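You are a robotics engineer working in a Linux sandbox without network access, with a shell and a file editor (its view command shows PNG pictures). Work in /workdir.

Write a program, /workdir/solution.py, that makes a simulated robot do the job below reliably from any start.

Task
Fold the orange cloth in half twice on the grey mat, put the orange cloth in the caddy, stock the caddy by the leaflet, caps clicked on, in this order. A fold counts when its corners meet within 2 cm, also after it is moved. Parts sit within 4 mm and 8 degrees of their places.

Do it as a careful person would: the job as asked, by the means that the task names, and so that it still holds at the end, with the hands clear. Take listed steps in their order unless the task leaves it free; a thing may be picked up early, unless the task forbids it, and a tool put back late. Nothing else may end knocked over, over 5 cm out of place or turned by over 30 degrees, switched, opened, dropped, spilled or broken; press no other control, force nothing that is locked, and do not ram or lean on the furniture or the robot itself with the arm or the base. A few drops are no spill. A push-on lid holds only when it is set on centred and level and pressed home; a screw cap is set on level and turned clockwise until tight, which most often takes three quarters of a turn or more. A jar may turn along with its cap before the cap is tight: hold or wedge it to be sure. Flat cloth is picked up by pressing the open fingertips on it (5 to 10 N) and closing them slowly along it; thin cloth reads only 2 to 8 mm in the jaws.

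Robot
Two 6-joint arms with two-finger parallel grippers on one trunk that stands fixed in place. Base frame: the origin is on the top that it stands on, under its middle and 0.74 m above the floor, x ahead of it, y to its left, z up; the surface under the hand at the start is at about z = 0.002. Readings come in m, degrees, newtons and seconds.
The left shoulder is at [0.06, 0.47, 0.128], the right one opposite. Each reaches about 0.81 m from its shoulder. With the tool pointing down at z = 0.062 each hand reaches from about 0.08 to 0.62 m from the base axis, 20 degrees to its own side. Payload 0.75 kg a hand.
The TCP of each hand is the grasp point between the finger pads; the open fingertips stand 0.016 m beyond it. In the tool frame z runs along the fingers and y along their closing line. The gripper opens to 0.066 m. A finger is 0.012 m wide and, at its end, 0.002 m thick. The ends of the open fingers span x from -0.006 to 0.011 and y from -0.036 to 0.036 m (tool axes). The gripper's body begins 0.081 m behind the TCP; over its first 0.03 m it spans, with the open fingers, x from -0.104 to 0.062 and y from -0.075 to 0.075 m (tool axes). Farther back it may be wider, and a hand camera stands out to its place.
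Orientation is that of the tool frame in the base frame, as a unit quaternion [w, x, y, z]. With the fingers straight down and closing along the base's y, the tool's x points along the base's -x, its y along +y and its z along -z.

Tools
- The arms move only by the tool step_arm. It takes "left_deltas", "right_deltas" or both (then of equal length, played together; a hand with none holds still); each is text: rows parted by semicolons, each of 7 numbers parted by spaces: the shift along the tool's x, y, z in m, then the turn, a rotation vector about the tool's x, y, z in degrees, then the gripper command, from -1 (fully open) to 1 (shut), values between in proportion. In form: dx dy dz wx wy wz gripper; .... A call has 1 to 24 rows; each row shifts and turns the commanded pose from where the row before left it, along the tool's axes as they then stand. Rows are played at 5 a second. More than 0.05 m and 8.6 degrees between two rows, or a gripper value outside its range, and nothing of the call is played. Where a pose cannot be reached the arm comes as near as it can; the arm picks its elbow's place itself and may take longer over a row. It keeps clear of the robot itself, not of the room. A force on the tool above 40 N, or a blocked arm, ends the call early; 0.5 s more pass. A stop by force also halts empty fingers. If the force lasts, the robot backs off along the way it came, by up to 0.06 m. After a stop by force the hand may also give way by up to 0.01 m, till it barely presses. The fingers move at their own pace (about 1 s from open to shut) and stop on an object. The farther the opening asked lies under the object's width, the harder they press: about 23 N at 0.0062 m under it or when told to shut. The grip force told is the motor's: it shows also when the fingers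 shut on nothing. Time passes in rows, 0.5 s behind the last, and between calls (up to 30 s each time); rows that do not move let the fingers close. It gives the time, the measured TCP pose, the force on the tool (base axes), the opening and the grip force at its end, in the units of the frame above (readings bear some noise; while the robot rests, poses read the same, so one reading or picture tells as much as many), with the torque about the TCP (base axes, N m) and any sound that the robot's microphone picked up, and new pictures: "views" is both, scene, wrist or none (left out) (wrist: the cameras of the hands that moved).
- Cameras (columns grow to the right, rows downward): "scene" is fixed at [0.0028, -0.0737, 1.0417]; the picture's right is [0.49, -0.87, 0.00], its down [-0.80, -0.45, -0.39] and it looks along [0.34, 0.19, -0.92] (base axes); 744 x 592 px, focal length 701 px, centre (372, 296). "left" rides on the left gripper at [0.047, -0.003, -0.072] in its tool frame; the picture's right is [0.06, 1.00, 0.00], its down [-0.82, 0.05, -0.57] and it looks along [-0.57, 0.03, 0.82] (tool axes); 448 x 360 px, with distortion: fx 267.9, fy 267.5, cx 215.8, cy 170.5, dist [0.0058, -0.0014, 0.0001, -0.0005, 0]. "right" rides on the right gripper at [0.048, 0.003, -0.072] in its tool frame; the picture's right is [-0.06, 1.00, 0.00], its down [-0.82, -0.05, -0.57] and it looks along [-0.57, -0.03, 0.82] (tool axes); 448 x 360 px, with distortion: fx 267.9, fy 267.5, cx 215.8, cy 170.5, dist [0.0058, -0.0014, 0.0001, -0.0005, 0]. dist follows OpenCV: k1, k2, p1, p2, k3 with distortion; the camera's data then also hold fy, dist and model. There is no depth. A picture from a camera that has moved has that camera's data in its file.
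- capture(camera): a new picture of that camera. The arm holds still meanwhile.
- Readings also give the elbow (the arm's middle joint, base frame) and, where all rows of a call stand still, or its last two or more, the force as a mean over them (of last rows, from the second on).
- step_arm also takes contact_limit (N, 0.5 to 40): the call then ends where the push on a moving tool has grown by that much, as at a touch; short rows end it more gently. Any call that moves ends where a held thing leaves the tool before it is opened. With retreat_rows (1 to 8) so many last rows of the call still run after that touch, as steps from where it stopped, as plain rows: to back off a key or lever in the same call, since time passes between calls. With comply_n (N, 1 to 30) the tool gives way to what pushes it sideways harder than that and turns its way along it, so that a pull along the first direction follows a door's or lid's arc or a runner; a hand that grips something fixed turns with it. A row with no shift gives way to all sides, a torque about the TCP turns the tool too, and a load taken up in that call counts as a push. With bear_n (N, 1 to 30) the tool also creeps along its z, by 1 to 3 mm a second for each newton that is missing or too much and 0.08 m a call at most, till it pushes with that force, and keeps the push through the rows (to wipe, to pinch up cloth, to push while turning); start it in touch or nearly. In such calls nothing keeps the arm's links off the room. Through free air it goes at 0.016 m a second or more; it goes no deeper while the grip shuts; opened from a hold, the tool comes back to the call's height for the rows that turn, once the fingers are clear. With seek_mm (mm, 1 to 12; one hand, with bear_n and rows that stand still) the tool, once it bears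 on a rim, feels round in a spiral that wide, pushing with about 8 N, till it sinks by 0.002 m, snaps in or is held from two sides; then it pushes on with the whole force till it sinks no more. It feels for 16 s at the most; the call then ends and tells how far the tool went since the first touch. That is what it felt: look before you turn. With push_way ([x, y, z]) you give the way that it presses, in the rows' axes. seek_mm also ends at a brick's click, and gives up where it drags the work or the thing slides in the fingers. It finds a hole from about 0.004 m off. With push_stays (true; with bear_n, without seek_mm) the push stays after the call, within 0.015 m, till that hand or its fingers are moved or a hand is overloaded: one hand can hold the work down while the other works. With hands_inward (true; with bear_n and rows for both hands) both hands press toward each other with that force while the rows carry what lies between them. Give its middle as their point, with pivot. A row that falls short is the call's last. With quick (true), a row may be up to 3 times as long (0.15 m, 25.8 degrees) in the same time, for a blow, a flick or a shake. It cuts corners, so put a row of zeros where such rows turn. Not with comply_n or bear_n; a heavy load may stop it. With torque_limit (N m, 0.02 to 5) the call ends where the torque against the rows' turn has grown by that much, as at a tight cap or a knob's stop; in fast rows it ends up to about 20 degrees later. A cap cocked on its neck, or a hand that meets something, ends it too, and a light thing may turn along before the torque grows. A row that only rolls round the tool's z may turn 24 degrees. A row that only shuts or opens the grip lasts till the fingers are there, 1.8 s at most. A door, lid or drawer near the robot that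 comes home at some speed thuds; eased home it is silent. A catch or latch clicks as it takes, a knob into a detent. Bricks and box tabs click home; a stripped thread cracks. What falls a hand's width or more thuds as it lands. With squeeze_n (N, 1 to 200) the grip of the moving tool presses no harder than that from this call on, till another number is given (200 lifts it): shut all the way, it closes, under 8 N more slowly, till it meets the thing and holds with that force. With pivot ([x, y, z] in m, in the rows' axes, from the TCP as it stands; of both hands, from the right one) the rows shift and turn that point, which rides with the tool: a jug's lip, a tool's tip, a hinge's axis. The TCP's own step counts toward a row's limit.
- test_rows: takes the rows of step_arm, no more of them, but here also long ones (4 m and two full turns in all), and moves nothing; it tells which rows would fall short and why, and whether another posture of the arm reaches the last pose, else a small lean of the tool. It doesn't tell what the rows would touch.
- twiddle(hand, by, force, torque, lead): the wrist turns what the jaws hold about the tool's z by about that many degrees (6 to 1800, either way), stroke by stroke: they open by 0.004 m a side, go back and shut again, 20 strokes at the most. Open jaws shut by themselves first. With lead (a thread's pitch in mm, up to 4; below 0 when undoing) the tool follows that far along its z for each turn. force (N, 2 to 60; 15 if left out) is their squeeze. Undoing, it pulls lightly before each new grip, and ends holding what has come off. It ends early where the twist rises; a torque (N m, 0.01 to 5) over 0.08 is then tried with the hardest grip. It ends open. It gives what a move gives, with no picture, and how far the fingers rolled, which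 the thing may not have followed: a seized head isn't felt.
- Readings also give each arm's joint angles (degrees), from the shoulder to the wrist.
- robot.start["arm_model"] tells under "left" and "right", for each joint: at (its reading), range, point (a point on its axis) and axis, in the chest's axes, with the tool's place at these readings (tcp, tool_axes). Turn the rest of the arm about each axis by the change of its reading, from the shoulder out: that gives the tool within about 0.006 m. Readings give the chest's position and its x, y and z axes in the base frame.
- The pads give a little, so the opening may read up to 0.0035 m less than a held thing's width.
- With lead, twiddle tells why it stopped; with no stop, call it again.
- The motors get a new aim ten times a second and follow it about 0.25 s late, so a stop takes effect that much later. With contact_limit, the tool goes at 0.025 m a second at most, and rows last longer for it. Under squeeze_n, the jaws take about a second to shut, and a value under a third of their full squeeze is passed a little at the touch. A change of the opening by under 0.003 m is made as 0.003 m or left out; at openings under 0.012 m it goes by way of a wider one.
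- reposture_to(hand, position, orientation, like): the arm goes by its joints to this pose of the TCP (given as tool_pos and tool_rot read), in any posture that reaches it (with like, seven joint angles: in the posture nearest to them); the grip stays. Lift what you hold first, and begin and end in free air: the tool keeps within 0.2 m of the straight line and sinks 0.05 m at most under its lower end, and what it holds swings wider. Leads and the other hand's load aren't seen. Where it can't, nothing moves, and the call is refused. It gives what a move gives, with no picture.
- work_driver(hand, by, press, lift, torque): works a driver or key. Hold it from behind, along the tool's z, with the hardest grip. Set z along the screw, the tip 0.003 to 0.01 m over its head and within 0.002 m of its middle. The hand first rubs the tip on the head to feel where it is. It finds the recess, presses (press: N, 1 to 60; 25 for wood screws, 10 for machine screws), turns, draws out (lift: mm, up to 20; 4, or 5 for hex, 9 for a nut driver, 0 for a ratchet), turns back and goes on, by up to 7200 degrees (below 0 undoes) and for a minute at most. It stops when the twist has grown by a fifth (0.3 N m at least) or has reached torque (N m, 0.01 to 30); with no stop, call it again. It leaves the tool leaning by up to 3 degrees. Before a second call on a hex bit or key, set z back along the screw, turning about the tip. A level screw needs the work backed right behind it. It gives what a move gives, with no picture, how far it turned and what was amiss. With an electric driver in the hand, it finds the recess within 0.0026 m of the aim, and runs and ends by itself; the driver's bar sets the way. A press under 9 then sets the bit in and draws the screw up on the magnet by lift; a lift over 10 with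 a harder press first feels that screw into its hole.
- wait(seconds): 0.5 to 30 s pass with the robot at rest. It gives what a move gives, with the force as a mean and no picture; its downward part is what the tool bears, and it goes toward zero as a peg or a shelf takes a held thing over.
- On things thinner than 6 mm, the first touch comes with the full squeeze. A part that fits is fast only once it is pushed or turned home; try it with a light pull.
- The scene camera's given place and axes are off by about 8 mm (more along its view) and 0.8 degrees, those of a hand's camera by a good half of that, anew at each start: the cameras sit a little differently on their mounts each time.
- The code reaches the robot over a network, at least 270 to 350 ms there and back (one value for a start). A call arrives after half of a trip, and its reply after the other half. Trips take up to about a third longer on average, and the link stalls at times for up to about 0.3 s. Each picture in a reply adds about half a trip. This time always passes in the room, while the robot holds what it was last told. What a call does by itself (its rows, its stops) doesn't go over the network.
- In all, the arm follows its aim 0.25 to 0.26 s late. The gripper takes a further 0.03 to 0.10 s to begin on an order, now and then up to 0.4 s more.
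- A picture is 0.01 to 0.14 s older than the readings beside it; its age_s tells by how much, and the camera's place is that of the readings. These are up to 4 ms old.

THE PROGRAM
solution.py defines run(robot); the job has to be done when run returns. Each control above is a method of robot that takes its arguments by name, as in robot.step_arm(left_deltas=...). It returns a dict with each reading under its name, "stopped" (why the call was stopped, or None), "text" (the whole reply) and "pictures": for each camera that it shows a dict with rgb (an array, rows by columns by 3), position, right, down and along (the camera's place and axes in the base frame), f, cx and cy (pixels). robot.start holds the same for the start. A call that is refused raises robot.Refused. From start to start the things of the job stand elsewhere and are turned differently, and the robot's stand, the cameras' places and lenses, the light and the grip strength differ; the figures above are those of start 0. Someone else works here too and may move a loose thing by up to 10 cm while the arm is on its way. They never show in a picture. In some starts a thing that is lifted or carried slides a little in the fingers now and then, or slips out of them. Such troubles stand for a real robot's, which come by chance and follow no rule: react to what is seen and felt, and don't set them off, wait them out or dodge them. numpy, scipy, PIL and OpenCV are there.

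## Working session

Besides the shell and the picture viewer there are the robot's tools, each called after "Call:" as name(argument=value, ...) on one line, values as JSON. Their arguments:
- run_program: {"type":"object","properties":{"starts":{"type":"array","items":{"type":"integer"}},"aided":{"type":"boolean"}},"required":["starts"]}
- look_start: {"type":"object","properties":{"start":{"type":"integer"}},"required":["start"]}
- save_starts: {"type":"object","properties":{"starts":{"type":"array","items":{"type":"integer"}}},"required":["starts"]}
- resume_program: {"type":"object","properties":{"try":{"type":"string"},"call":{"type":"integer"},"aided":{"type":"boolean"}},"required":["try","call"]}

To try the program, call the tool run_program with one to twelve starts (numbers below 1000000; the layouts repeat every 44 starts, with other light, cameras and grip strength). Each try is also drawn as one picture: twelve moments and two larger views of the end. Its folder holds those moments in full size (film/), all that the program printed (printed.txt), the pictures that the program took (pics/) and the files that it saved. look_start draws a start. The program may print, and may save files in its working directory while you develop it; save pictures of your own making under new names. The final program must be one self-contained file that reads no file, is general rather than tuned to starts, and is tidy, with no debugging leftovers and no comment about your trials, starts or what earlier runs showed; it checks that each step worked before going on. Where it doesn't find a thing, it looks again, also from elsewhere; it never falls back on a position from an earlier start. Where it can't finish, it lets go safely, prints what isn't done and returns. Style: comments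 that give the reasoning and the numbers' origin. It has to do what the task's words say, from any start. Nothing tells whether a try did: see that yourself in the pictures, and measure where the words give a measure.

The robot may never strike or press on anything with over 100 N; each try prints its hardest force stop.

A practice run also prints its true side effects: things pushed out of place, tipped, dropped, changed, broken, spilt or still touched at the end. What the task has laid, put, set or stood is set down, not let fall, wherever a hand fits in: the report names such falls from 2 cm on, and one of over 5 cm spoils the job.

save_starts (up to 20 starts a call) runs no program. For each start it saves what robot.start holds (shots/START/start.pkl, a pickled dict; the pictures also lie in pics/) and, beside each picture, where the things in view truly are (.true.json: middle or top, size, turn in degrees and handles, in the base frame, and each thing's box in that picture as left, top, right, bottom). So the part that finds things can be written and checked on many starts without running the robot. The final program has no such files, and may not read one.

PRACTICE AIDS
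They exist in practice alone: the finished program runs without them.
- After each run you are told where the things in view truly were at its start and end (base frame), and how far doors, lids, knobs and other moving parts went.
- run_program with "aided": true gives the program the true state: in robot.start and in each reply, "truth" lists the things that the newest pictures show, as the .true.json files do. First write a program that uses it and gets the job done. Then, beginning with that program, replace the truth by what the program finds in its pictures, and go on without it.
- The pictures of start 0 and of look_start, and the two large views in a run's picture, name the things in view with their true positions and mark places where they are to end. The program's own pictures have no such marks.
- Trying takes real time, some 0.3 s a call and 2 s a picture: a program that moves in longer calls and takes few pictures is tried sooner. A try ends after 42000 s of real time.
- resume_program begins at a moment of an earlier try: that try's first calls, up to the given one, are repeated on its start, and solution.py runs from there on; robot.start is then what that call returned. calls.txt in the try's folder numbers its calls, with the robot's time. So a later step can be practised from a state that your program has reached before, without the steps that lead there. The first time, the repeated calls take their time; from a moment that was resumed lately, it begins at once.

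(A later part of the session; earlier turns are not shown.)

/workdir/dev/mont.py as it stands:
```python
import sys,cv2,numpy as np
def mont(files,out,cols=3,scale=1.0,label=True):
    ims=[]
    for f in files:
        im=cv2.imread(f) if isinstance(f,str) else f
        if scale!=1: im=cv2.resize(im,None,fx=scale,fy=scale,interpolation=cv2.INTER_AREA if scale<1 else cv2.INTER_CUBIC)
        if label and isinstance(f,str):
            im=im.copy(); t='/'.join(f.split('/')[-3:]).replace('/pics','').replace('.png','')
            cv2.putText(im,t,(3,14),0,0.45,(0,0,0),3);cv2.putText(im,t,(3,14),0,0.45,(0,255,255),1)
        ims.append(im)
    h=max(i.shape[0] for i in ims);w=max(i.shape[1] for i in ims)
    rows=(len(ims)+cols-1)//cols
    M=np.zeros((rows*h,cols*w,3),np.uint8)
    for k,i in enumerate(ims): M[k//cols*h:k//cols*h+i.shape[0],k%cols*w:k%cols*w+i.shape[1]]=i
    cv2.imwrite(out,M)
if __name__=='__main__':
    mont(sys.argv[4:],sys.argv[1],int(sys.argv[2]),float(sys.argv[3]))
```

```bash
cd /workdir; ls -R runs | head -80; cut -c1-260 runs/002_start0/printed.txt; head -20 runs/002_start0/calls.txt | cut -c1-200
```

```text
runs:
002_start0

runs/002_start0:
calls.txt
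film
film.png
log.pkl
pics
printed.txt
solution.py

runs/002_start0/film:
00_0s.png
01_6s.png
02_6s.png
03_11s.png
04_17s.png
05_23s.png
06_23s.png
07_29s.png
08_35s.png
09_42s.png
10_42s.png
11_42s.png

runs/002_start0/pics:
000_left.json
000_left.png
000_right.json
000_right.png
000_scene.json
000_scene.png
027_right.json
027_right.png
028_left.json
028_left.png
029_left.json
029_left.png
031_left.json
031_left.png
032_left.json
032_left.png
033_left.json
033_left.png
035_left.json
035_left.png
036_left.json
036_left.png
037_left.json
037_left.png
037_scene.json
037_scene.png
/workdir/runs/002_start0 ['.link', 'solution.py', 'printed.txt', 'pics'] ['Refused', 'start']
left cmd [0.2809 0.2151 0.2905] err mm [-0.3 -0.1  0. ] rot [-0.11  0.11  0.  ] F [-1.1, 0.3, -0.4] t 1.4 None real 0.7
left cmd [0.2809 0.2151 0.2905] err mm [-0.3 -0.1  0. ] rot [-0.11  0.11  0.  ] F [0.1, 0.3, -0.5] t 2.4 None real 0.5
left cmd [0.2809 0.2151 0.2905] err mm [-0.3 -0.1  0. ] rot [-0.11  0.11  0.  ] F [-0.6, 0.5, 1.0] t 3.4 None real 0.5
time_s: 3.4
left_tool_pos: [0.2806, 0.215, 0.2905]
left_tool_rot: [-0.005, 0.002, 1.0, 0.004]
left_contact_force: [-0.6, 0.5, 1.0]
left_mean force: [-0.01, -0.22, 0.45]
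left_torque: [0.08, 0.05, 0.01]
left_opening: 0.066
left_grasp_force: 0.0
left_joint angles: [49.1, -2.6, 0.0, 81.1, 0.2, 102.3, 48.9]
left_elbow: [0.09, 0.4351, 0.4301]
right_tool_pos: [0.2875, -0.0252, 0.2125]
right_tool_rot: [-0.004, -0.001, 1.0, -0.009]
right_contact_force: [-3.5, -5.2, -2.8]
right_mean force: [-2.98, -5.62, -2.94]
right_torque: [0.14, -0.01, 0.03]
right_opening: 0.066
right_grasp_force: 0.0
right_joint angles: [62.9, 32.2, 0.0, 45.9, 0.1, 103.0, 62.7]
right_elbow: [0.1559, -0.2829, 0.3501]
left joints allow a turn about the tool's z of: [220.0, -120.0]
chest position: [0.0002, 0.0, 0.1281]
chest axes: [[1.0, 0.0, 0.0], [0.0, 1.0, 0.0], [0.0, 0.0, 1.0]] ['stopped', 'text', 'time_s', 'left_tool_pos', 'left_tool_rot', 'left_contact_force', 'left_mean force', 'left_torque', 'left_opening', 'left_grasp_force', 'left_joint angles', 'left_elbow', 'righ
left cmd [0.2809 0.2151 0.3405] err mm [-1.1  1.4 -1.1] rot [-0.11  0.    0.  ] F [-2.9, 3.6, -4.6] t 4.6 None real 0.6
left cmd [0.2809 0.2151 0.3405] err mm [-1.2  1.4 -0.3] rot [-0.11  0.11  0.  ] F [-3.8, 2.7, -5.7] t 5.6 None real 0.5
left cmd [0.2809 0.2151 0.2905] err mm [ 1.2 -1.5 -2.5] rot [0.34 0.57 0.  ] F [3.8, -4.5, 3.2] t 6.8 None real 0.9
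left cmd [0.2809 0.2151 0.2905] err mm [ 1.2 -1.4 -2.8] rot [0.34 0.57 0.  ] F [3.9, -4.4, 4.0] t 7.8 None real 0.6
left cmd [0.2829 0.2151 0.2905] err mm [-0.4 -1.  -2.8] rot [0.34 0.57 0.  ] F [0.2, -2.1, 0.2] t 8.8 None real 0.6
left cmd [0.2849 0.2151 0.2905] err mm [-1.5  0.1 -2.7] rot [0.34 0.46 0.  ] F [-1.3, 0.3, -2.5] t 9.8 None real 0.5
left cmd [0.2869 0.2151 0.2905] err mm [-2.2  0.8 -2.1] rot [ 0.11  0.34 -0.11] F [-2.3, 2.5, -3.6] t 10.8 None real 0.6
left cmd [0.2889 0.2151 0.2905] err mm [-2.5  1.4 -0.5] rot [-0.11  0.11  0.  ] F [-3.6, 4.3, -4.2] t 11.8 None real 0.7
left cmd [0.2909 0.2151 0.2905] err mm [-1.6  0.6 -0.2] rot [-0.23  0.12  0.  ] F [-3.9, 3.5, -3.7] t 12.8 None real 0.6
left cmd [0.2909 0.2171 0.2905] err mm [-0.6 -0.5  0.1] rot [-0.23  0.12  0.  ] F [0.0, -0.5, 1.3] t 13.8 None real 0.6
left cmd [0.2909 0.2191 0.2905] err mm [ 0.5 -1.3 -0.2] rot [-0.23  0.12  0.  ] F [2.6, -2.0, 1.9] t 14.8 None real 0.6
left cmd [0.2909 0.2211 0.2905] err mm [ 1.1 -2.1 -1.1] rot [0.   0.23 0.  ] F [4.0, -4.0, 3.7] t 15.8 None real 0.6
left cmd [0.2909 0.2231 0.2905] err mm [ 1.1 -2.6 -2.8] rot [0.23 0.46 0.  ] F [3.2, -4.5, 3.4] t 16.8 None real 0.5
left cmd [0.2909 0.2251 0.2905] err mm [ 1.3 -2.7 -2.7] rot [0.23 0.46 0.  ] F [4.0, -4.7, 3.6] t 17.8 None real 0.7
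left cmd [0.2909 0.2251 0.2925] err mm [ 0.9 -2.3 -4.7] rot [0.35 0.69 0.  ] F [1.8, -1.7, -1.4] t 18.8 None real 0.5
left cmd [0.2909 0.2251 0.2945] err mm [ 0.  -1.1 -6.6] rot [0.57 0.8  0.  ] F [0.7, -1.1, -3.4] t 19.8 None real 0.5
left cmd [0.2909 0.2251 0.2965] err mm [-0.2 -1.  -7. ] rot [0.57 0.8  0.  ] F [-0.4, -0.7, -3.3] t 20.8 None real 0.5
left cmd [0.2909 0.2251 0.2985] err mm [-0.1 -0.7 -5.7] rot [0.46 0.8  0.  ] F [-0.3, 0.5, -2.9] t 21.8 None real 0.6
left cmd [0.2909 0.2251 0.3005] err mm [-0.2 -0.5 -5.5] rot [0.46 0.69 0.  ] F [-0.2, 2.0, -3.9] t 22.7 None real 0.6
right cmd [ 0.3  -0.2   0.25] err mm [ 3.3  2.2 -3.9] rot [ 0.31  0.18 -0.19] F [5.4, 4.1, 1.4] t 24.7 None real 1.6
left cmd [0.35 0.15 0.18] err mm [-0.5  0.2  4.3] rot [-0.84  0.2   0.49] F [0.1, -0.2, 2.8] t 26.9 None real 1.5
left cmd [0.42 0.3  0.2 ] err mm [ 1.4 -0.7 -4. ] rot [0.19 0.82 0.17] F [5.8, -3.0, 0.8] t 29.0 None real 1.4
left cmd [0.42 0.17 0.2 ] err mm [-1.8  2.  -0.9] rot [-0.11  0.45 -0.03] F [-3.8, 4.9, -1.9] t 31.0 None real 1.4
left cmd [0.3  0.2  0.25] err mm [-0.6 -0.2 -0.7] rot [ 0.04 -0.18 -0.36] F [-5.9, 4.2, -3.4] t 33.3 None real 1.8
left cmd [0.3  0.15 0.1 ] err mm [ 1.  -0.7  5.3] rot [-0.34  0.    0.11] F [0.6, -0.8, 1.6] t 35.5 None real 1.5
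left cmd [0.306 0.296 0.08 ] err mm [ 1.3 -0.7 -1.2] rot [0.34 0.46 0.  ] F [5.0, -3.6, -0.4] t 37.4 None real 1.5
left cmd [0.246 0.084 0.14 ] err mm [-0.2  3.3  0.4] rot [0.23 0.   0.  ] F [-2.7, 4.9, -0.4] t 40.0 None real 1.7
left cmd [0.184 0.092 0.12 ] err mm [ 1.2 -0.6 -4.8] rot [1.03 0.23 0.  ] F [2.1, -7.1, -0.3] t 41.5 None real 1.7
time_s: 41.5
left_tool_pos: [0.1852, 0.0914, 0.1152]
left_tool_rot: [-0.002, 0.0, 1.0, 0.009]
left_contact_force: [2.1, -7.1, -0.3]
left_torque: [0.1, 0.11, 0.0]
left_opening: 0.066
left_grasp_force: 0.1
left_joint angles: [71.8, 11.4, 0.0, 97.1, -0.1, 72.5, 71.8]
left_elbow: [0.0971, 0.358, 0.41]
right_tool_pos: [0.3011, -0.1991, 0.2474]
right_tool_rot: [-0.221, 0.0, 0.975, 0.003]
right_contact_force: [2.7, 2.2, 0.3]
right_torque: [-0.03, -0.09, -0.01]
right_opening: 0.066
right_grasp_force: 0.0
right_joint angles: [39.5, 12.8, 0.0, 73.3, 17.6, 112.9, 43.6]
right_elbow: [0.1561, -0.3909, 0.4072]
left joints allow a turn about the tool's z of: [240.0, -100.0]
chest position: [0.0002, 0.0, 0.1281]
chest axes: [[1.0, 0.0, 0.0], [0.0, 1.0, 0.0], [0.0, 0.0, 1.0]] ['stopped', 'text', 'time_s', 'left_tool_pos', 'left_tool_rot', 'left_contact_force', 'left_torque', 'left_opening', 'left_grasp_force', 'left_joint angles', 'left_elbow', 'right_tool_pos', 'right
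1 1.4 s step_arm
2 2.4 s step_arm
3 3.4 s step_arm
4 4.6 s step_arm
5 5.6 s step_arm
6 6.8 s step_arm
7 7.8 s step_arm
8 8.8 s step_arm
9 9.8 s step_arm
10 10.8 s step_arm
11 11.8 s step_arm
12 12.8 s step_arm
13 13.8 s step_arm
14 14.8 s step_arm
15 15.8 s step_arm
16 16.8 s step_arm
17 17.8 s step_arm
18 18.8 s step_arm
19 19.8 s step_arm
20 20.8 s step_arm
```

```bash
cd /workdir; python3 dev/mont.py dev/v/a.png 3 1.45 runs/002_start0/pics/0{27_right,28_left,29_left,31_left,32_left,33_left,35_left,36_left,37_left}.png; ls runs/002_start0/pics; tail -5 runs/002_start0/calls.txt
```

```text
000_left.json
000_left.png
000_right.json
000_right.png
000_scene.json
000_scene.png
027_right.json
027_right.png
028_left.json
028_left.png
029_left.json
029_left.png
031_left.json
031_left.png
032_left.json
032_left.png
033_left.json
033_left.png
035_left.json
035_left.png
036_left.json
036_left.png
037_left.json
037_left.png
037_scene.json
037_scene.png
27 33.3 s step_arm
28 35.5 s step_arm
29 37.4 s step_arm
30 40.0 s step_arm
31 41.5 s step_arm
```

View /workdir/dev/v/a.png

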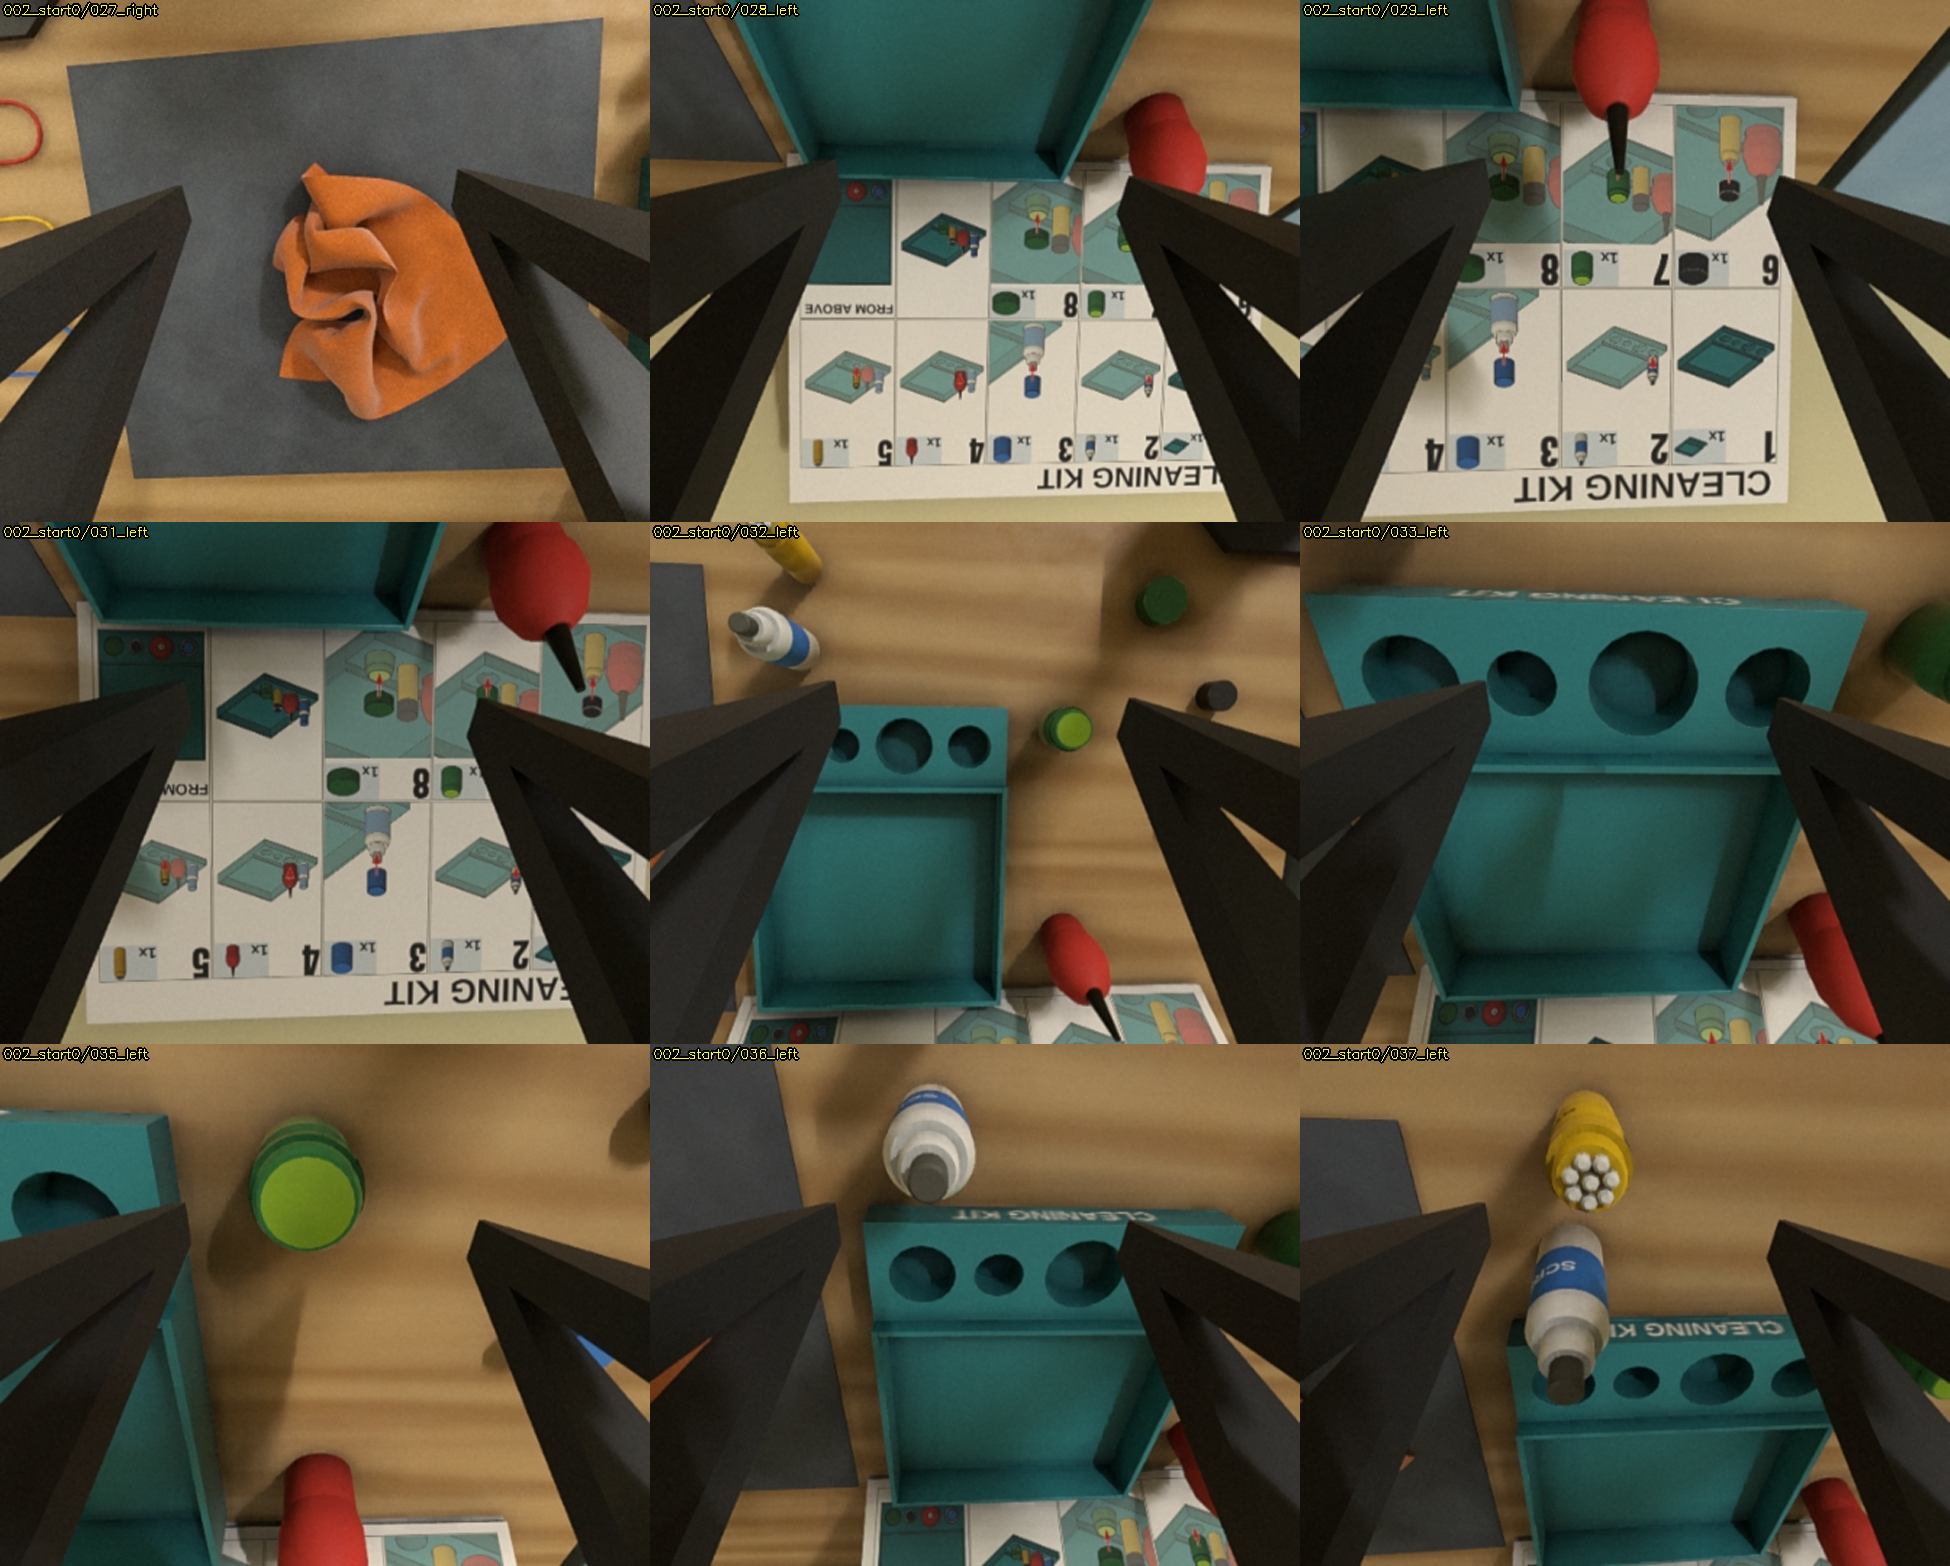

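View /workdir/runs/002_start0/film.png

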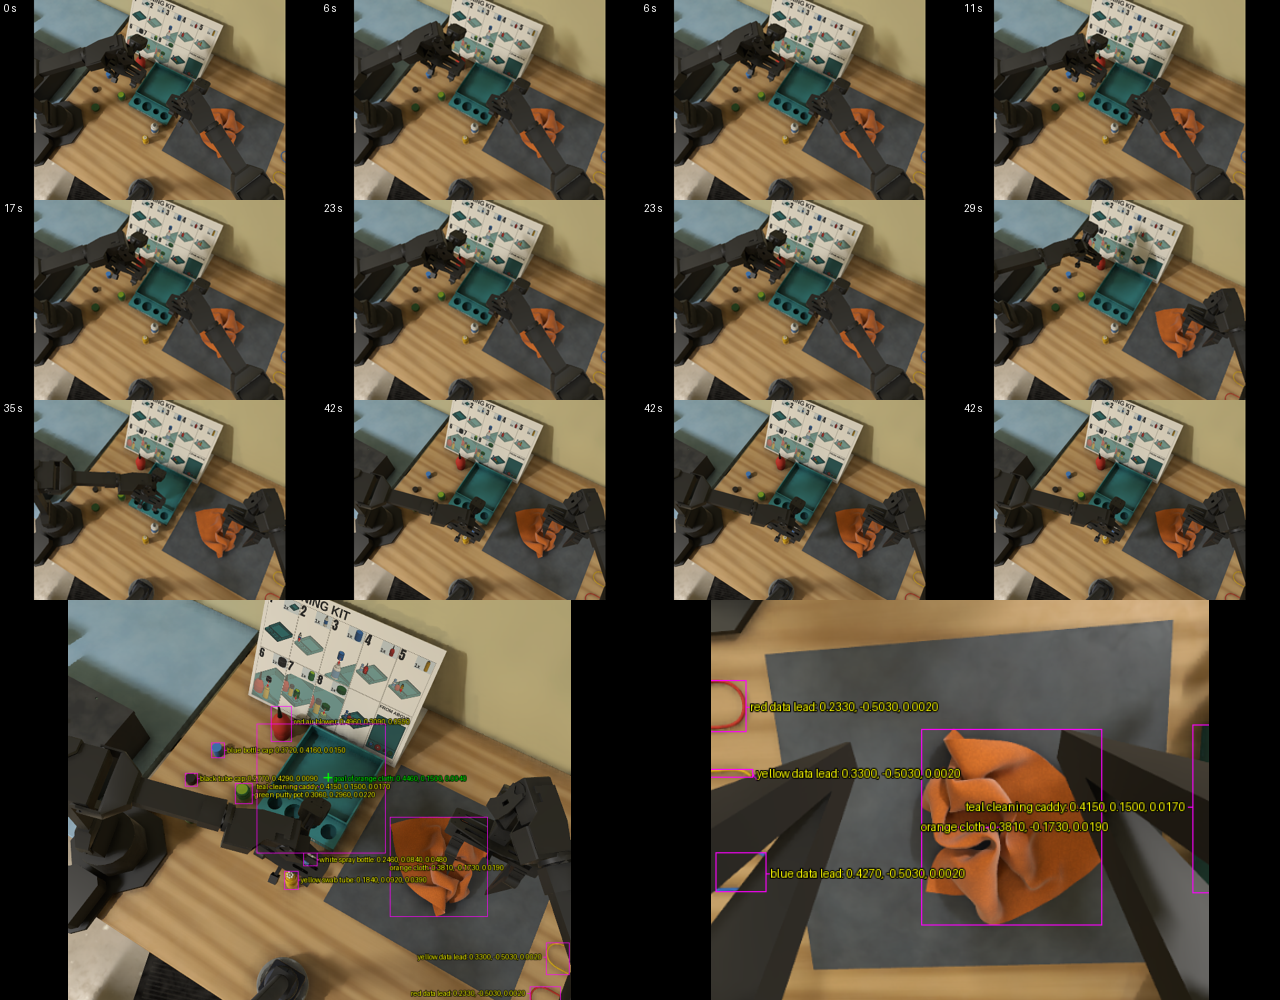

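```bash
cd /workdir; cat > dev/t1.py <<'E'
import pickle,numpy as np
from scipy.spatial.transform import Rotation as Rot
np.set_printoptions(precision=4,suppress=True,linewidth=200)
s=pickle.load(open('shots/0/start.pkl','rb'));log=pickle.load(open('runs/002_start0/log.pkl','rb'))
def fk(m,q):
    R=np.eye(3);t=np.zeros(3)
    for i in range(7):
        a=np.array(m['axis'][i]);p=np.array(m['point'][i])
        if not a.any():continue
        Ri=Rot.from_rotvec(a/np.linalg.norm(a)*(q[i]-m['at'][i]),degrees=True).as_matrix()
        t=t+R@(p-Ri@p);R=R@Ri
    return R@np.array(m['tcp'])+t+[0,0,.128],R@np.array(m['tool_axes']).T
for r in log[-10:]:
  for h in('left','right'):
    p,R=fk(s['arm_model'][h],r[h+'_joint angles']);q=r[h+'_tool_rot']
    print(h,r[h+'_joint angles'],(p-r[h+'_tool_pos'])*1000,(Rot.from_matrix(R)*Rot.from_quat(q,scalar_first=True).inv()).as_rotvec(degrees=True))
for h in ('left','right'):
  for S in range(4):
    m=pickle.load(open(f'shots/{S}/start.pkl','rb'))['arm_model'][h]
    p,R=fk(m,[0]*7);print(h,p,R.ravel())
    q=[0]*7
    for j in(3,5):
        mm=dict(m);mm['tcp']=m['point'][j];mm['axis']=[a if i<j else [0,0,0] for i,a in enumerate(m['axis'])];print('   ',j,fk(mm,q)[0])
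for S in range(20):
    d=pickle.load(open(f'shots/{S}/start.pkl','rb'))
    for h in('left','right'):
        P=d['pictures'][h];R=Rot.from_quat(d[h+'_tool_rot'],scalar_first=True).as_matrix()
        print(S,h,R.T@(P['position']-d[h+'_tool_pos']),R.T@P['along'],R.T@P['right'],P['f'],P['cx'],P['cy'],P['dist'],P['rgb'].shape)
E
python3 dev/t1.py
```

```text
left [46.7, -2.0, 0.0, 79.5, 0.2, 104.0, 46.5] [-0.2062 -0.052   0.1439] [-0.0737 -0.0127  0.0273]
right [62.9, 32.2, 0.0, 45.7, 0.0, 103.1, 62.8] [ 0.2863 -0.2163  0.5793] [ 0.0198 -0.0407 -0.0532]
left [46.7, -2.0, 0.0, 79.4, 0.2, 104.1, 46.5] [ 0.016  -0.0691 -0.4448] [ 0.0409 -0.0129  0.0258]
right [39.5, 13.2, 0.0, 72.9, 17.4, 112.7, 43.8] [ 0.121  -0.151   0.0569] [-0.0742  0.02   -0.118 ]
left [59.1, 3.5, 0.0, 99.2, -28.1, 63.4, 69.3] [0.0012 0.1107 0.1656] [ 0.014  -0.0194 -0.1571]
right [39.5, 13.1, 0.0, 73.0, 17.5, 112.8, 43.6] [ 0.4169 -0.0681  0.3798] [ 0.0258 -0.0691  0.0988]
left [33.0, -7.2, 0.0, 109.3, -19.3, 54.5, 41.1] [ 0.067   0.1617 -0.2326] [-0.016  -0.0422  0.0032]
right [39.5, 13.1, 0.0, 73.1, 17.6, 112.8, 43.6] [ 0.201   0.1863 -0.0319] [0.0393 0.0715 0.1055]
left [48.9, 7.5, 0.0, 91.1, -24.4, 63.1, 56.4] [-0.3405 -0.1162 -0.2415] [-0.0344  0.0443 -0.1061]
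right [39.5, 13.0, 0.0, 73.1, 17.6, 112.8, 43.6] [0.2413 0.1547 0.3959] [ 0.1028 -0.0057  0.1056]
left [39.9, 12.5, 0.0, 73.3, 16.9, 113.1, 43.7] [ 0.2777  0.2906 -0.4119] [0.1242 0.1172 0.0989]
right [39.5, 13.0, 0.0, 73.2, 17.6, 112.8, 43.6] [ 0.0255  0.0768 -0.2124] [ 0.039  -0.0655  0.1052]
left [53.0, 11.7, 0.0, 98.8, 0.3, 69.3, 52.9] [-0.4951  0.0727 -0.4753] [ 0.0165  0.0649 -0.0649]
right [39.5, 12.9, 0.0, 73.2, 17.6, 112.9, 43.6] [-0.1625 -0.1961  0.3213] [ 0.0151 -0.07    0.0236]
left [35.2, -2.6, 0.0, 123.0, 0.1, 60.2, 35.1] [-0.2577  0.1561 -0.0361] [-0.069   0.0432 -0.0052]
right [39.5, 12.9, 0.0, 73.2, 17.6, 112.9, 43.6] [-0.0625 -0.0961  0.1213] [ 0.0151 -0.07    0.0236]
left [64.1, 14.5, 0.0, 87.7, 0.0, 78.0, 64.1] [ 0.046   0.2007 -0.0537] [-0.0467  0.0484  0.0441]
right [39.5, 12.9, 0.0, 73.3, 17.6, 112.9, 43.6] [-0.0782 -0.1739 -0.3864] [-0.0485  0.0072  0.0236]
left [71.8, 11.4, 0.0, 97.1, -0.1, 72.5, 71.8] [-0.2806  0.0533  0.1479] [-0.0483 -0.0467  0.0126]
right [39.5, 12.8, 0.0, 73.3, 17.6, 112.9, 43.6] [-0.0386 -0.1061  0.039 ] [ 0.0151 -0.07    0.0236]
left [0.1196 0.47   0.9279] [ 1.      0.0007 -0.0007 -0.0007  1.     -0.      0.0007  0.      1.    ]
    3 [0.1195 0.47   0.428 ]
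    5 [0.1196 0.47   0.7281]
left [0.1194 0.47   0.9278] [ 1.      0.0007 -0.0008 -0.0007  1.      0.      0.0008 -0.      1.    ]
    3 [0.1195 0.47   0.428 ]
    5 [0.1195 0.47   0.728 ]
left [0.1195 0.47   0.9279] [ 1.      0.0008 -0.0009 -0.0008  1.     -0.      0.0009  0.0001  1.    ]
    3 [0.1195 0.47   0.4281]
    5 [0.1195 0.47   0.7281]
left [0.1196 0.4701 0.9278] [ 1.      0.0007 -0.0007 -0.0007  1.      0.0001  0.0007 -0.0001  1.    ]
    3 [0.1196 0.47   0.4281]
    5 [0.1196 0.4699 0.728 ]
right [ 0.1195 -0.47    0.9277] [ 1.     -0.0007 -0.0007  0.0008  1.      0.      0.0006  0.      1.    ]
    3 [ 0.1195 -0.47    0.428 ]
    5 [ 0.1196 -0.47    0.728 ]
right [ 0.1195 -0.4701  0.9278] [ 1.     -0.0008 -0.0008  0.0007  1.     -0.      0.0008  0.      1.    ]
    3 [ 0.1196 -0.47    0.428 ]
    5 [ 0.1196 -0.47    0.7281]
right [ 0.1193 -0.4699  0.9277] [ 1.     -0.0007 -0.001   0.0008  1.      0.0001  0.0009 -0.      1.    ]
    3 [ 0.1195 -0.47    0.428 ]
    5 [ 0.1195 -0.47    0.728 ]
right [ 0.1195 -0.4699  0.9277] [ 1.     -0.0009 -0.0007  0.0009  1.      0.0002  0.0007 -0.0002  1.    ]
    3 [ 0.1195 -0.47    0.4281]
    5 [ 0.1196 -0.47    0.728 ]
0 left [ 0.0472 -0.0023 -0.0715] [-0.572   0.0337  0.8195] [0.0595 0.9983 0.0006] 267.9 215.8 170.5 [ 0.0058 -0.0014  0.0001 -0.0005  0.    ] (360, 448, 3)
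0 right [ 0.0478  0.0025 -0.0712] [-0.5726 -0.0353  0.8191] [-0.0609  0.9981  0.0005] 267.9 215.8 170.5 [ 0.0058 -0.0014  0.0001 -0.0005  0.    ] (360, 448, 3)
1 left [ 0.0471 -0.0018 -0.07  ] [-0.5731  0.0325  0.8188] [0.0583 0.9982 0.0013] 267.9 215.8 170.5 [ 0.0058 -0.0014  0.0001 -0.0005  0.    ] (360, 448, 3)
1 right [ 0.0474  0.0028 -0.071 ] [-0.573  -0.036   0.8188] [-0.0607  0.9982  0.0013] 267.9 215.8 170.5 [ 0.0058 -0.0014  0.0001 -0.0005  0.    ] (360, 448, 3)
2 left [ 0.0484 -0.0029 -0.0716] [-0.572   0.0338  0.8196] [0.0616 0.9982 0.0019] 267.9 215.8 170.5 [ 0.0058 -0.0014  0.0001 -0.0005  0.    ] (360, 448, 3)
2 right [ 0.0474  0.0031 -0.071 ] [-0.5733 -0.0356  0.8185] [-0.0578  0.9982  0.003 ] 267.9 215.8 170.5 [ 0.0058 -0.0014  0.0001 -0.0005  0.    ] (360, 448, 3)
3 left [ 0.0465 -0.003  -0.0715] [-0.575   0.0344  0.8174] [0.06   0.9982 0.0001] 267.9 215.8 170.5 [ 0.0058 -0.0014  0.0001 -0.0005  0.    ] (360, 448, 3)
3 right [ 0.0481  0.003  -0.0712] [-0.5739 -0.0343  0.8182] [-0.0597  0.9982 -0.    ] 267.9 215.8 170.5 [ 0.0058 -0.0014  0.0001 -0.0005  0.    ] (360, 448, 3)
4 left [ 0.0482 -0.003  -0.0713] [-0.5724  0.0341  0.8192] [ 0.0588  0.9982 -0.0005] 267.9 215.8 170.5 [ 0.0058 -0.0014  0.0001 -0.0005  0.    ] (360, 448, 3)
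4 right [ 0.0473  0.0029 -0.0709] [-0.5742 -0.0341  0.818 ] [-0.0605  0.9982 -0.0008] 267.9 215.8 170.5 [ 0.0058 -0.0014  0.0001 -0.0005  0.    ] (360, 448, 3)
5 left [ 0.0479 -0.0036 -0.0715] [-0.5734  0.0355  0.8185] [ 0.0607  0.9981 -0.0008] 267.9 215.8 170.5 [ 0.0058 -0.0014  0.0001 -0.0005  0.    ] (360, 448, 3)
5 right [ 0.0473  0.0034 -0.0712] [-0.5735 -0.0346  0.8185] [-0.0593  0.9982  0.0006] 267.9 215.8 170.5 [ 0.0058 -0.0014  0.0001 -0.0005  0.    ] (360, 448, 3)
6 left [ 0.0468 -0.0023 -0.0717] [-0.5718  0.0338  0.8197] [0.0593 0.9982 0.0004] 267.9 215.8 170.5 [ 0.0058 -0.0014  0.0001 -0.0005  0.    ] (360, 448, 3)
6 right [ 0.0477  0.0027 -0.0709] [-0.5727 -0.0352  0.819 ] [-0.0613  0.9981  0.    ] 267.9 215.8 170.5 [ 0.0058 -0.0014  0.0001 -0.0005  0.    ] (360, 448, 3)
7 left [ 0.0469 -0.0031 -0.0712] [-0.5729  0.0357  0.8188] [ 0.0606  0.9982 -0.0011] 267.9 215.8 170.5 [ 0.0058 -0.0014  0.0001 -0.0005  0.    ] (360, 448, 3)
7 right [ 0.0478  0.0032 -0.0713] [-0.573  -0.0348  0.8189] [-0.0604  0.9982  0.0001] 267.9 215.8 170.5 [ 0.0058 -0.0014  0.0001 -0.0005  0.    ] (360, 448, 3)
8 left [ 0.0481 -0.0035 -0.0711] [-0.5739  0.0338  0.8182] [0.0595 0.9982 0.0006] 267.9 215.8 170.5 [ 0.0058 -0.0014  0.0001 -0.0005  0.    ] (360, 448, 3)
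8 right [ 0.0471  0.0033 -0.0713] [-0.5725 -0.0344  0.8191] [-0.06    0.9982  0.0001] 267.9 215.8 170.5 [ 0.0058 -0.0014  0.0001 -0.0005  0.    ] (360, 448, 3)
9 left [ 0.0471 -0.0036 -0.0712] [-0.5732  0.0333  0.8188] [0.0599 0.9982 0.0014] 267.9 215.8 170.5 [ 0.0058 -0.0014  0.0001 -0.0005  0.    ] (360, 448, 3)
9 right [ 0.0479  0.0032 -0.0712] [-0.5751 -0.0353  0.8173] [-0.0598  0.9982  0.001 ] 267.9 215.8 170.5 [ 0.0058 -0.0014  0.0001 -0.0005  0.    ] (360, 448, 3)
10 left [ 0.0444 -0.0037 -0.0663] [-0.5732  0.0353  0.8187] [0.0621 0.9981 0.0004] 267.9 215.8 170.5 [ 0.0058 -0.0014  0.0001 -0.0005  0.    ] (360, 448, 3)
10 right [ 0.0474  0.0035 -0.0711] [-0.5728 -0.0325  0.8191] [-0.0593  0.9983 -0.002 ] 267.9 215.8 170.5 [ 0.0058 -0.0014  0.0001 -0.0005  0.    ] (360, 448, 3)
11 left [ 0.0479 -0.0033 -0.0715] [-0.5732  0.0341  0.8188] [0.0597 0.9982 0.0003] 267.9 215.8 170.5 [ 0.0058 -0.0014  0.0001 -0.0005  0.    ] (360, 448, 3)
11 right [ 0.0471  0.0028 -0.0714] [-0.5728 -0.0343  0.819 ] [-0.0593  0.9982  0.0003] 267.9 215.8 170.5 [ 0.0058 -0.0014  0.0001 -0.0005  0.    ] (360, 448, 3)
12 left [ 0.0472 -0.0039 -0.0715] [-0.575   0.0346  0.8174] [ 0.0591  0.9982 -0.0005] 267.9 215.8 170.5 [ 0.0058 -0.0014  0.0001 -0.0005  0.    ] (360, 448, 3)
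12 right [ 0.0478  0.0029 -0.0709] [-0.575  -0.0338  0.8175] [-0.0603  0.9982 -0.0012] 267.9 215.8 170.5 [ 0.0058 -0.0014  0.0001 -0.0005  0.    ] (360, 448, 3)
13 left [ 0.0484 -0.0031 -0.0714] [-0.5745  0.0341  0.8177] [ 0.0586  0.9983 -0.0005] 267.9 215.8 170.5 [ 0.0058 -0.0014  0.0001 -0.0005  0.    ] (360, 448, 3)
13 right [ 0.0472  0.0034 -0.071 ] [-0.5734 -0.0358  0.8185] [-0.0621  0.9981  0.    ] 267.9 215.8 170.5 [ 0.0058 -0.0014  0.0001 -0.0005  0.    ] (360, 448, 3)
14 left [ 0.0473 -0.0022 -0.0711] [-0.5725  0.0358  0.819 ] [ 0.0587  0.9982 -0.0026] 267.9 215.8 170.5 [ 0.0058 -0.0014  0.0001 -0.0005  0.    ] (360, 448, 3)
14 right [ 0.0475  0.0023 -0.0712] [-0.5728 -0.0345  0.8189] [-0.062   0.9981 -0.0013] 267.9 215.8 170.5 [ 0.0058 -0.0014  0.0001 -0.0005  0.    ] (360, 448, 3)
15 left [ 0.0466 -0.0026 -0.0714] [-0.5749  0.0338  0.8175] [ 0.0584  0.9983 -0.0002] 267.9 215.8 170.5 [ 0.0058 -0.0014  0.0001 -0.0005  0.    ] (360, 448, 3)
15 right [ 0.0479  0.0026 -0.0709] [-0.5744 -0.0346  0.8178] [-0.0614  0.9981 -0.001 ] 267.9 215.8 170.5 [ 0.0058 -0.0014  0.0001 -0.0005  0.    ] (360, 448, 3)
16 left [ 0.0465 -0.0035 -0.0714] [-0.572   0.0357  0.8195] [ 0.0603  0.9982 -0.0013] 267.9 215.8 170.5 [ 0.0058 -0.0014  0.0001 -0.0005  0.    ] (360, 448, 3)
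16 right [ 0.0478  0.003  -0.0711] [-0.5731 -0.0341  0.8188] [-0.0608  0.9981 -0.0009] 267.9 215.8 170.5 [ 0.0058 -0.0014  0.0001 -0.0005  0.    ] (360, 448, 3)
17 left [ 0.0469 -0.0036 -0.0715] [-0.5731  0.0341  0.8188] [ 0.0592  0.9982 -0.0003] 267.9 215.8 170.5 [ 0.0058 -0.0014  0.0001 -0.0005  0.    ] (360, 448, 3)
17 right [ 0.0477  0.0035 -0.0711] [-0.5743 -0.0343  0.8179] [-0.0597  0.9983 -0.    ] 267.9 215.8 170.5 [ 0.0058 -0.0014  0.0001 -0.0005  0.    ] (360, 448, 3)
18 left [ 0.0476 -0.0034 -0.0718] [-0.5725  0.0355  0.8192] [ 0.0615  0.9981 -0.0002] 267.9 215.8 170.5 [ 0.0058 -0.0014  0.0001 -0.0005  0.    ] (360, 448, 3)
18 right [ 0.0475  0.0029 -0.071 ] [-0.5741 -0.0337  0.8181] [-0.0581  0.9984  0.0003] 267.9 215.8 170.5 [ 0.0058 -0.0014  0.0001 -0.0005  0.    ] (360, 448, 3)
19 left [ 0.0474 -0.004  -0.0715] [-0.5727  0.0364  0.8189] [ 0.0612  0.9982 -0.0016] 267.9 215.8 170.5 [ 0.0058 -0.0014  0.0001 -0.0005  0.    ] (360, 448, 3)
19 right [ 0.0479  0.0033 -0.0709] [-0.572  -0.0342  0.8196] [-0.0591  0.9982  0.0005] 267.9 215.8 170.5 [ 0.0058 -0.0014  0.0001 -0.0005  0.    ] (360, 448, 3)
```

```bash
cd /workdir; cat > dev/base.py <<'E'
import numpy as np, pickle, os, time, cv2
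from scipy.spatial.transform import Rotation as Rot
np.set_printoptions(precision=4,suppress=True,linewidth=200)
def q2R(q): return Rot.from_quat(q,scalar_first=True).as_matrix()
DOWN=np.diag([-1.,1,-1])
def Rz(a): 
    c,s=np.cos(np.radians(a)),np.sin(np.radians(a));return np.array([[c,-s,0],[s,c,0],[0,0,1]])
def Ry(a):
    c,s=np.cos(np.radians(a)),np.sin(np.radians(a));return np.array([[c,0,s],[0,1,0],[-s,0,c]])
def Rx(a):
    c,s=np.cos(np.radians(a)),np.sin(np.radians(a));return np.array([[1,0,0],[0,c,-s],[0,s,c]])
def rv2R(v): return Rot.from_rotvec(v,degrees=True).as_matrix()
def R2rv(R): return Rot.from_matrix(R).as_rotvec(degrees=True)
SH={'left':np.array([.06,.47,.128]),'right':np.array([.06,-.47,.128])}
SG={'left':np.array([-1,1,1,-1,1,-1.]),'right':np.ones(6)}
LIM=np.array([[-175,175],[-104,70],[2,178],[-175,175],[-105,126],[-175,175.]])
def fk(h,q,full=False):
    R1=Rz(q[0]);R2=R1@Ry(q[1]);e=SH[h]+R2@[.0595,0,.3];R3=R2@Ry(q[2]);w=e+R3@[0,0,.3]
    R4=R3@Rz(q[3]);R5=R4@Ry(q[4]);R6=R5@Rz(q[5]);p=w+R6@[0,0,.2]
    if full: return p,R6,[SH[h],SH[h],e,w,w,w],[R1[:,2],R1[:,1],R2[:,1],R3[:,2],R4[:,1],R5[:,2]]
    return p,R6
def ik(h,p,R):
    w=np.array(p)-R[:,2]*.2-SH[h];q1=np.degrees(np.arctan2(w[1],w[0]));r=np.hypot(w[0],w[1]);d=np.hypot(r,w[2])
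    L=np.hypot(.0595,.3);off=np.degrees(np.arctan2(.0595,.3))
    c=(d*d-L*L-.09)/(2*L*.3)
    if abs(c)>1:return None
    b=np.arccos(c);q2=np.degrees(np.arctan2(r,w[2])-np.arctan2(.3*np.sin(b),L+.3*np.cos(b)))-off;q3=np.degrees(b)+off
    M=(Rz(q1)@Ry(q2+q3)).T@R
    q=np.array([q1,q2,q3,np.degrees(np.arctan2(M[1,2],M[0,2])),np.degrees(np.arccos(np.clip(M[2,2],-1,1))),np.degrees(np.arctan2(M[2,1],-M[2,0]))])
    return q
def ok(h,p,R,m=3):
    q=ik(h,p,R);return q is not None and (q>LIM[:,0]+m).all() and (q<LIM[:,1]-m).all()
def readq(r,h): return np.delete(np.array(r[h+'_joint angles']),2)*SG[h]
def pose(yaw,pitch=0,lean=0,az=0):
    """yaw of the camera's heading; pitch>0 turns the camera's view downward; lean: fingertips toward azimuth az"""
    return Rz(az)@Ry(-lean)@Rz(-az)@Rz(yaw)@Ry(pitch)@DOWN
class Bot:
    def __init__(s,robot,verbose=True):
        s.robot=robot;r=s.r=robot.start;s.log=[('start',r)];s.v=verbose
        s.cmd={h:[np.array(r[h+'_tool_pos']),q2R(r[h+'_tool_rot'])] for h in SH}
        s.g={h:(-1 if r[h+'_opening']>0.06 else 1) for h in SH}
    def p(s,h):return np.array(s.r[h+'_tool_pos'])
    def R(s,h):return q2R(s.r[h+'_tool_rot'])
    def sync(s,h):s.cmd[h]=[s.p(h),s.R(h)]
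    def play(s,paths,views='none',tag='',**kw):
        """paths: hand -> list of (p,R,g)"""
        n=len(next(iter(paths.values())))
        for a in range(0,n,24):
            args={}
            for h,path in paths.items():
                p0,R0=s.cmd[h];rows=[]
                for p,R,g in path[a:a+24]:
                    rows.append(' '.join('%.5f'%v for v in [*(R0.T@(p-p0)),*R2rv(R0.T@R),g]));p0,R0=p,R
                args[h+'_deltas']=';'.join(rows);s.cmd[h]=[p0,R0];s.g[h]=g
            t=time.time()
            r=s.r=s.robot.step_arm(**args,views=views if a+24>=n else 'none',**kw)
            s.log.append((tag,r))
            for h in paths:
                if s.v: print('%3d'%(len(s.log)-1),tag,h,'cmd',s.cmd[h][0],'err',np.round((s.p(h)-s.cmd[h][0])*1000,1),'rot',np.round(R2rv(s.R(h)@s.cmd[h][1].T),1),'F',r[h+'_contact_force'],'op',r[h+'_opening'],r[h+'_grasp_force'],'t',r['time_s'],r['stopped'] or '','real %.1f'%(time.time()-t),{k:v for k,v in r.items() if not k.startswith(('left_','right_','chest','left joints','right joints')) and k not in('text','stopped','time_s','pictures','truth')} or '',flush=True)
            if r['stopped']:
                for h in paths:s.sync(h)
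                break
        return r
    def seg(s,h,p,R,g,step=0.03,n=None,start=None):
        p0,R0=start or s.cmd[h];p=np.array(p,float);R=R0 if R is None else R
        q0,q1=ik(h,p0,R0),ik(h,p,R)
        z0,z1=R0[:,2],R[:,2];ax=np.cross(z0,z1);an=np.degrees(np.arctan2(np.linalg.norm(ax),z0@z1));sw=ax/(np.linalg.norm(ax)+1e-12)*an
        M=(rv2R(sw)@R0).T@R;tw=np.degrees(np.arctan2(M[1,0],M[0,0]))
        if q0 is not None and q1 is not None:
            d=q1[5]-q0[5];tw+=360*np.round((d-tw)/360)
        if n is None:n=int(max(1,np.ceil(np.linalg.norm(p-p0)/step),np.ceil(np.hypot(an,tw)/8.3)))
        return [(p0+(p-p0)*i/n,rv2R(sw*i/n)@R0@Rz(tw*i/n),g) for i in range(1,n+1)]
    def go(s,h,p,R=None,g=None,step=0.03,hold=0,**kw):
        g=s.g[h] if g is None else g
        path=s.seg(h,p,R,g,step);return s.play({h:path+[path[-1]]*hold},**kw)
    def go2(s,T,step=0.03,hold=0,**kw):
        n=max(len(s.seg(h,p,R,0,step)) for h,(p,R) in T.items())
        P={h:s.seg(h,p,R,s.g[h],n=n) for h,(p,R) in T.items()}
        return s.play({h:v+[v[-1]]*hold for h,v in P.items()},**kw)
    def grip(s,h,g,n=1,**kw):
        p,R=s.cmd[h];g0=s.g[h];return s.play({h:[(p,R,g0+(g-g0)*(i+1)/n) for i in range(n)]},**kw)
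    def cap(s,c,tag='cap'):
        r=s.robot.capture(camera=c);s.log.append((tag,r));return r
    def truth(s,name):
        for _,r in s.log[::-1]:
            for t in r.get('truth',[]):
                if t['name']==name:return t
    def save(s):pickle.dump(s.log,open('log.pkl','wb'))
E
cat > solution.py <<'E'
import sys;sys.path.insert(0,'/workdir/dev')
from base import *
def run(robot):
    b=Bot(robot);rng=np.random.default_rng(1)
    r=b.cap('scene');print(r.keys())
    b.go('left',[0.3,0.25,0.25],pose(0,20),views='wrist');b.go('right',[0.3,-0.2,0.25],pose(0,20),views='wrist')
    C=np.array(b.truth('teal cleaning caddy')['centre']);M=np.array(b.truth('grey mat')['top'])
    for g in (0,0.6,1,-1):
        b.play({h:[(*b.cmd[h],g)] for h in SH},views='wrist',tag='fingers')
    for h,T,N in(('right',M,16),('left',C,22),('left',M+[0,.1,0],8)):
        k=0
        while k<N:
            az=np.degrees(np.arctan2(*(T-SH[h])[1::-1]))
            R=pose(az+rng.uniform(-130,130),0,rng.uniform(0,25) if k%2 else 0,rng.uniform(0,360))
            if T is not C and h=='left':R=pose(az+rng.uniform(-60,60),0,rng.uniform(0,45),az)
            look=R@[-.57,0,.82];t=T+[rng.uniform(-.07,.07),rng.uniform(-.07,.07),0]
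            z=rng.uniform(.15,.26)
            cam=t-look*((z+.07)/-look[2]);p=cam-R@[.047,0,-.072]
            if not ok(h,p,R,8) or p[0]>0.45 or p[0]<0.15 or p[2]<0.145:continue
            b.go(h,p,R,views='wrist',tag='cal',step=0.04,hold=1);k+=1
        if h=='right':b.go('right',[0.3,-0.45,0.25],pose(0,0))
    b.save()
E
```

```text
(no output)
```

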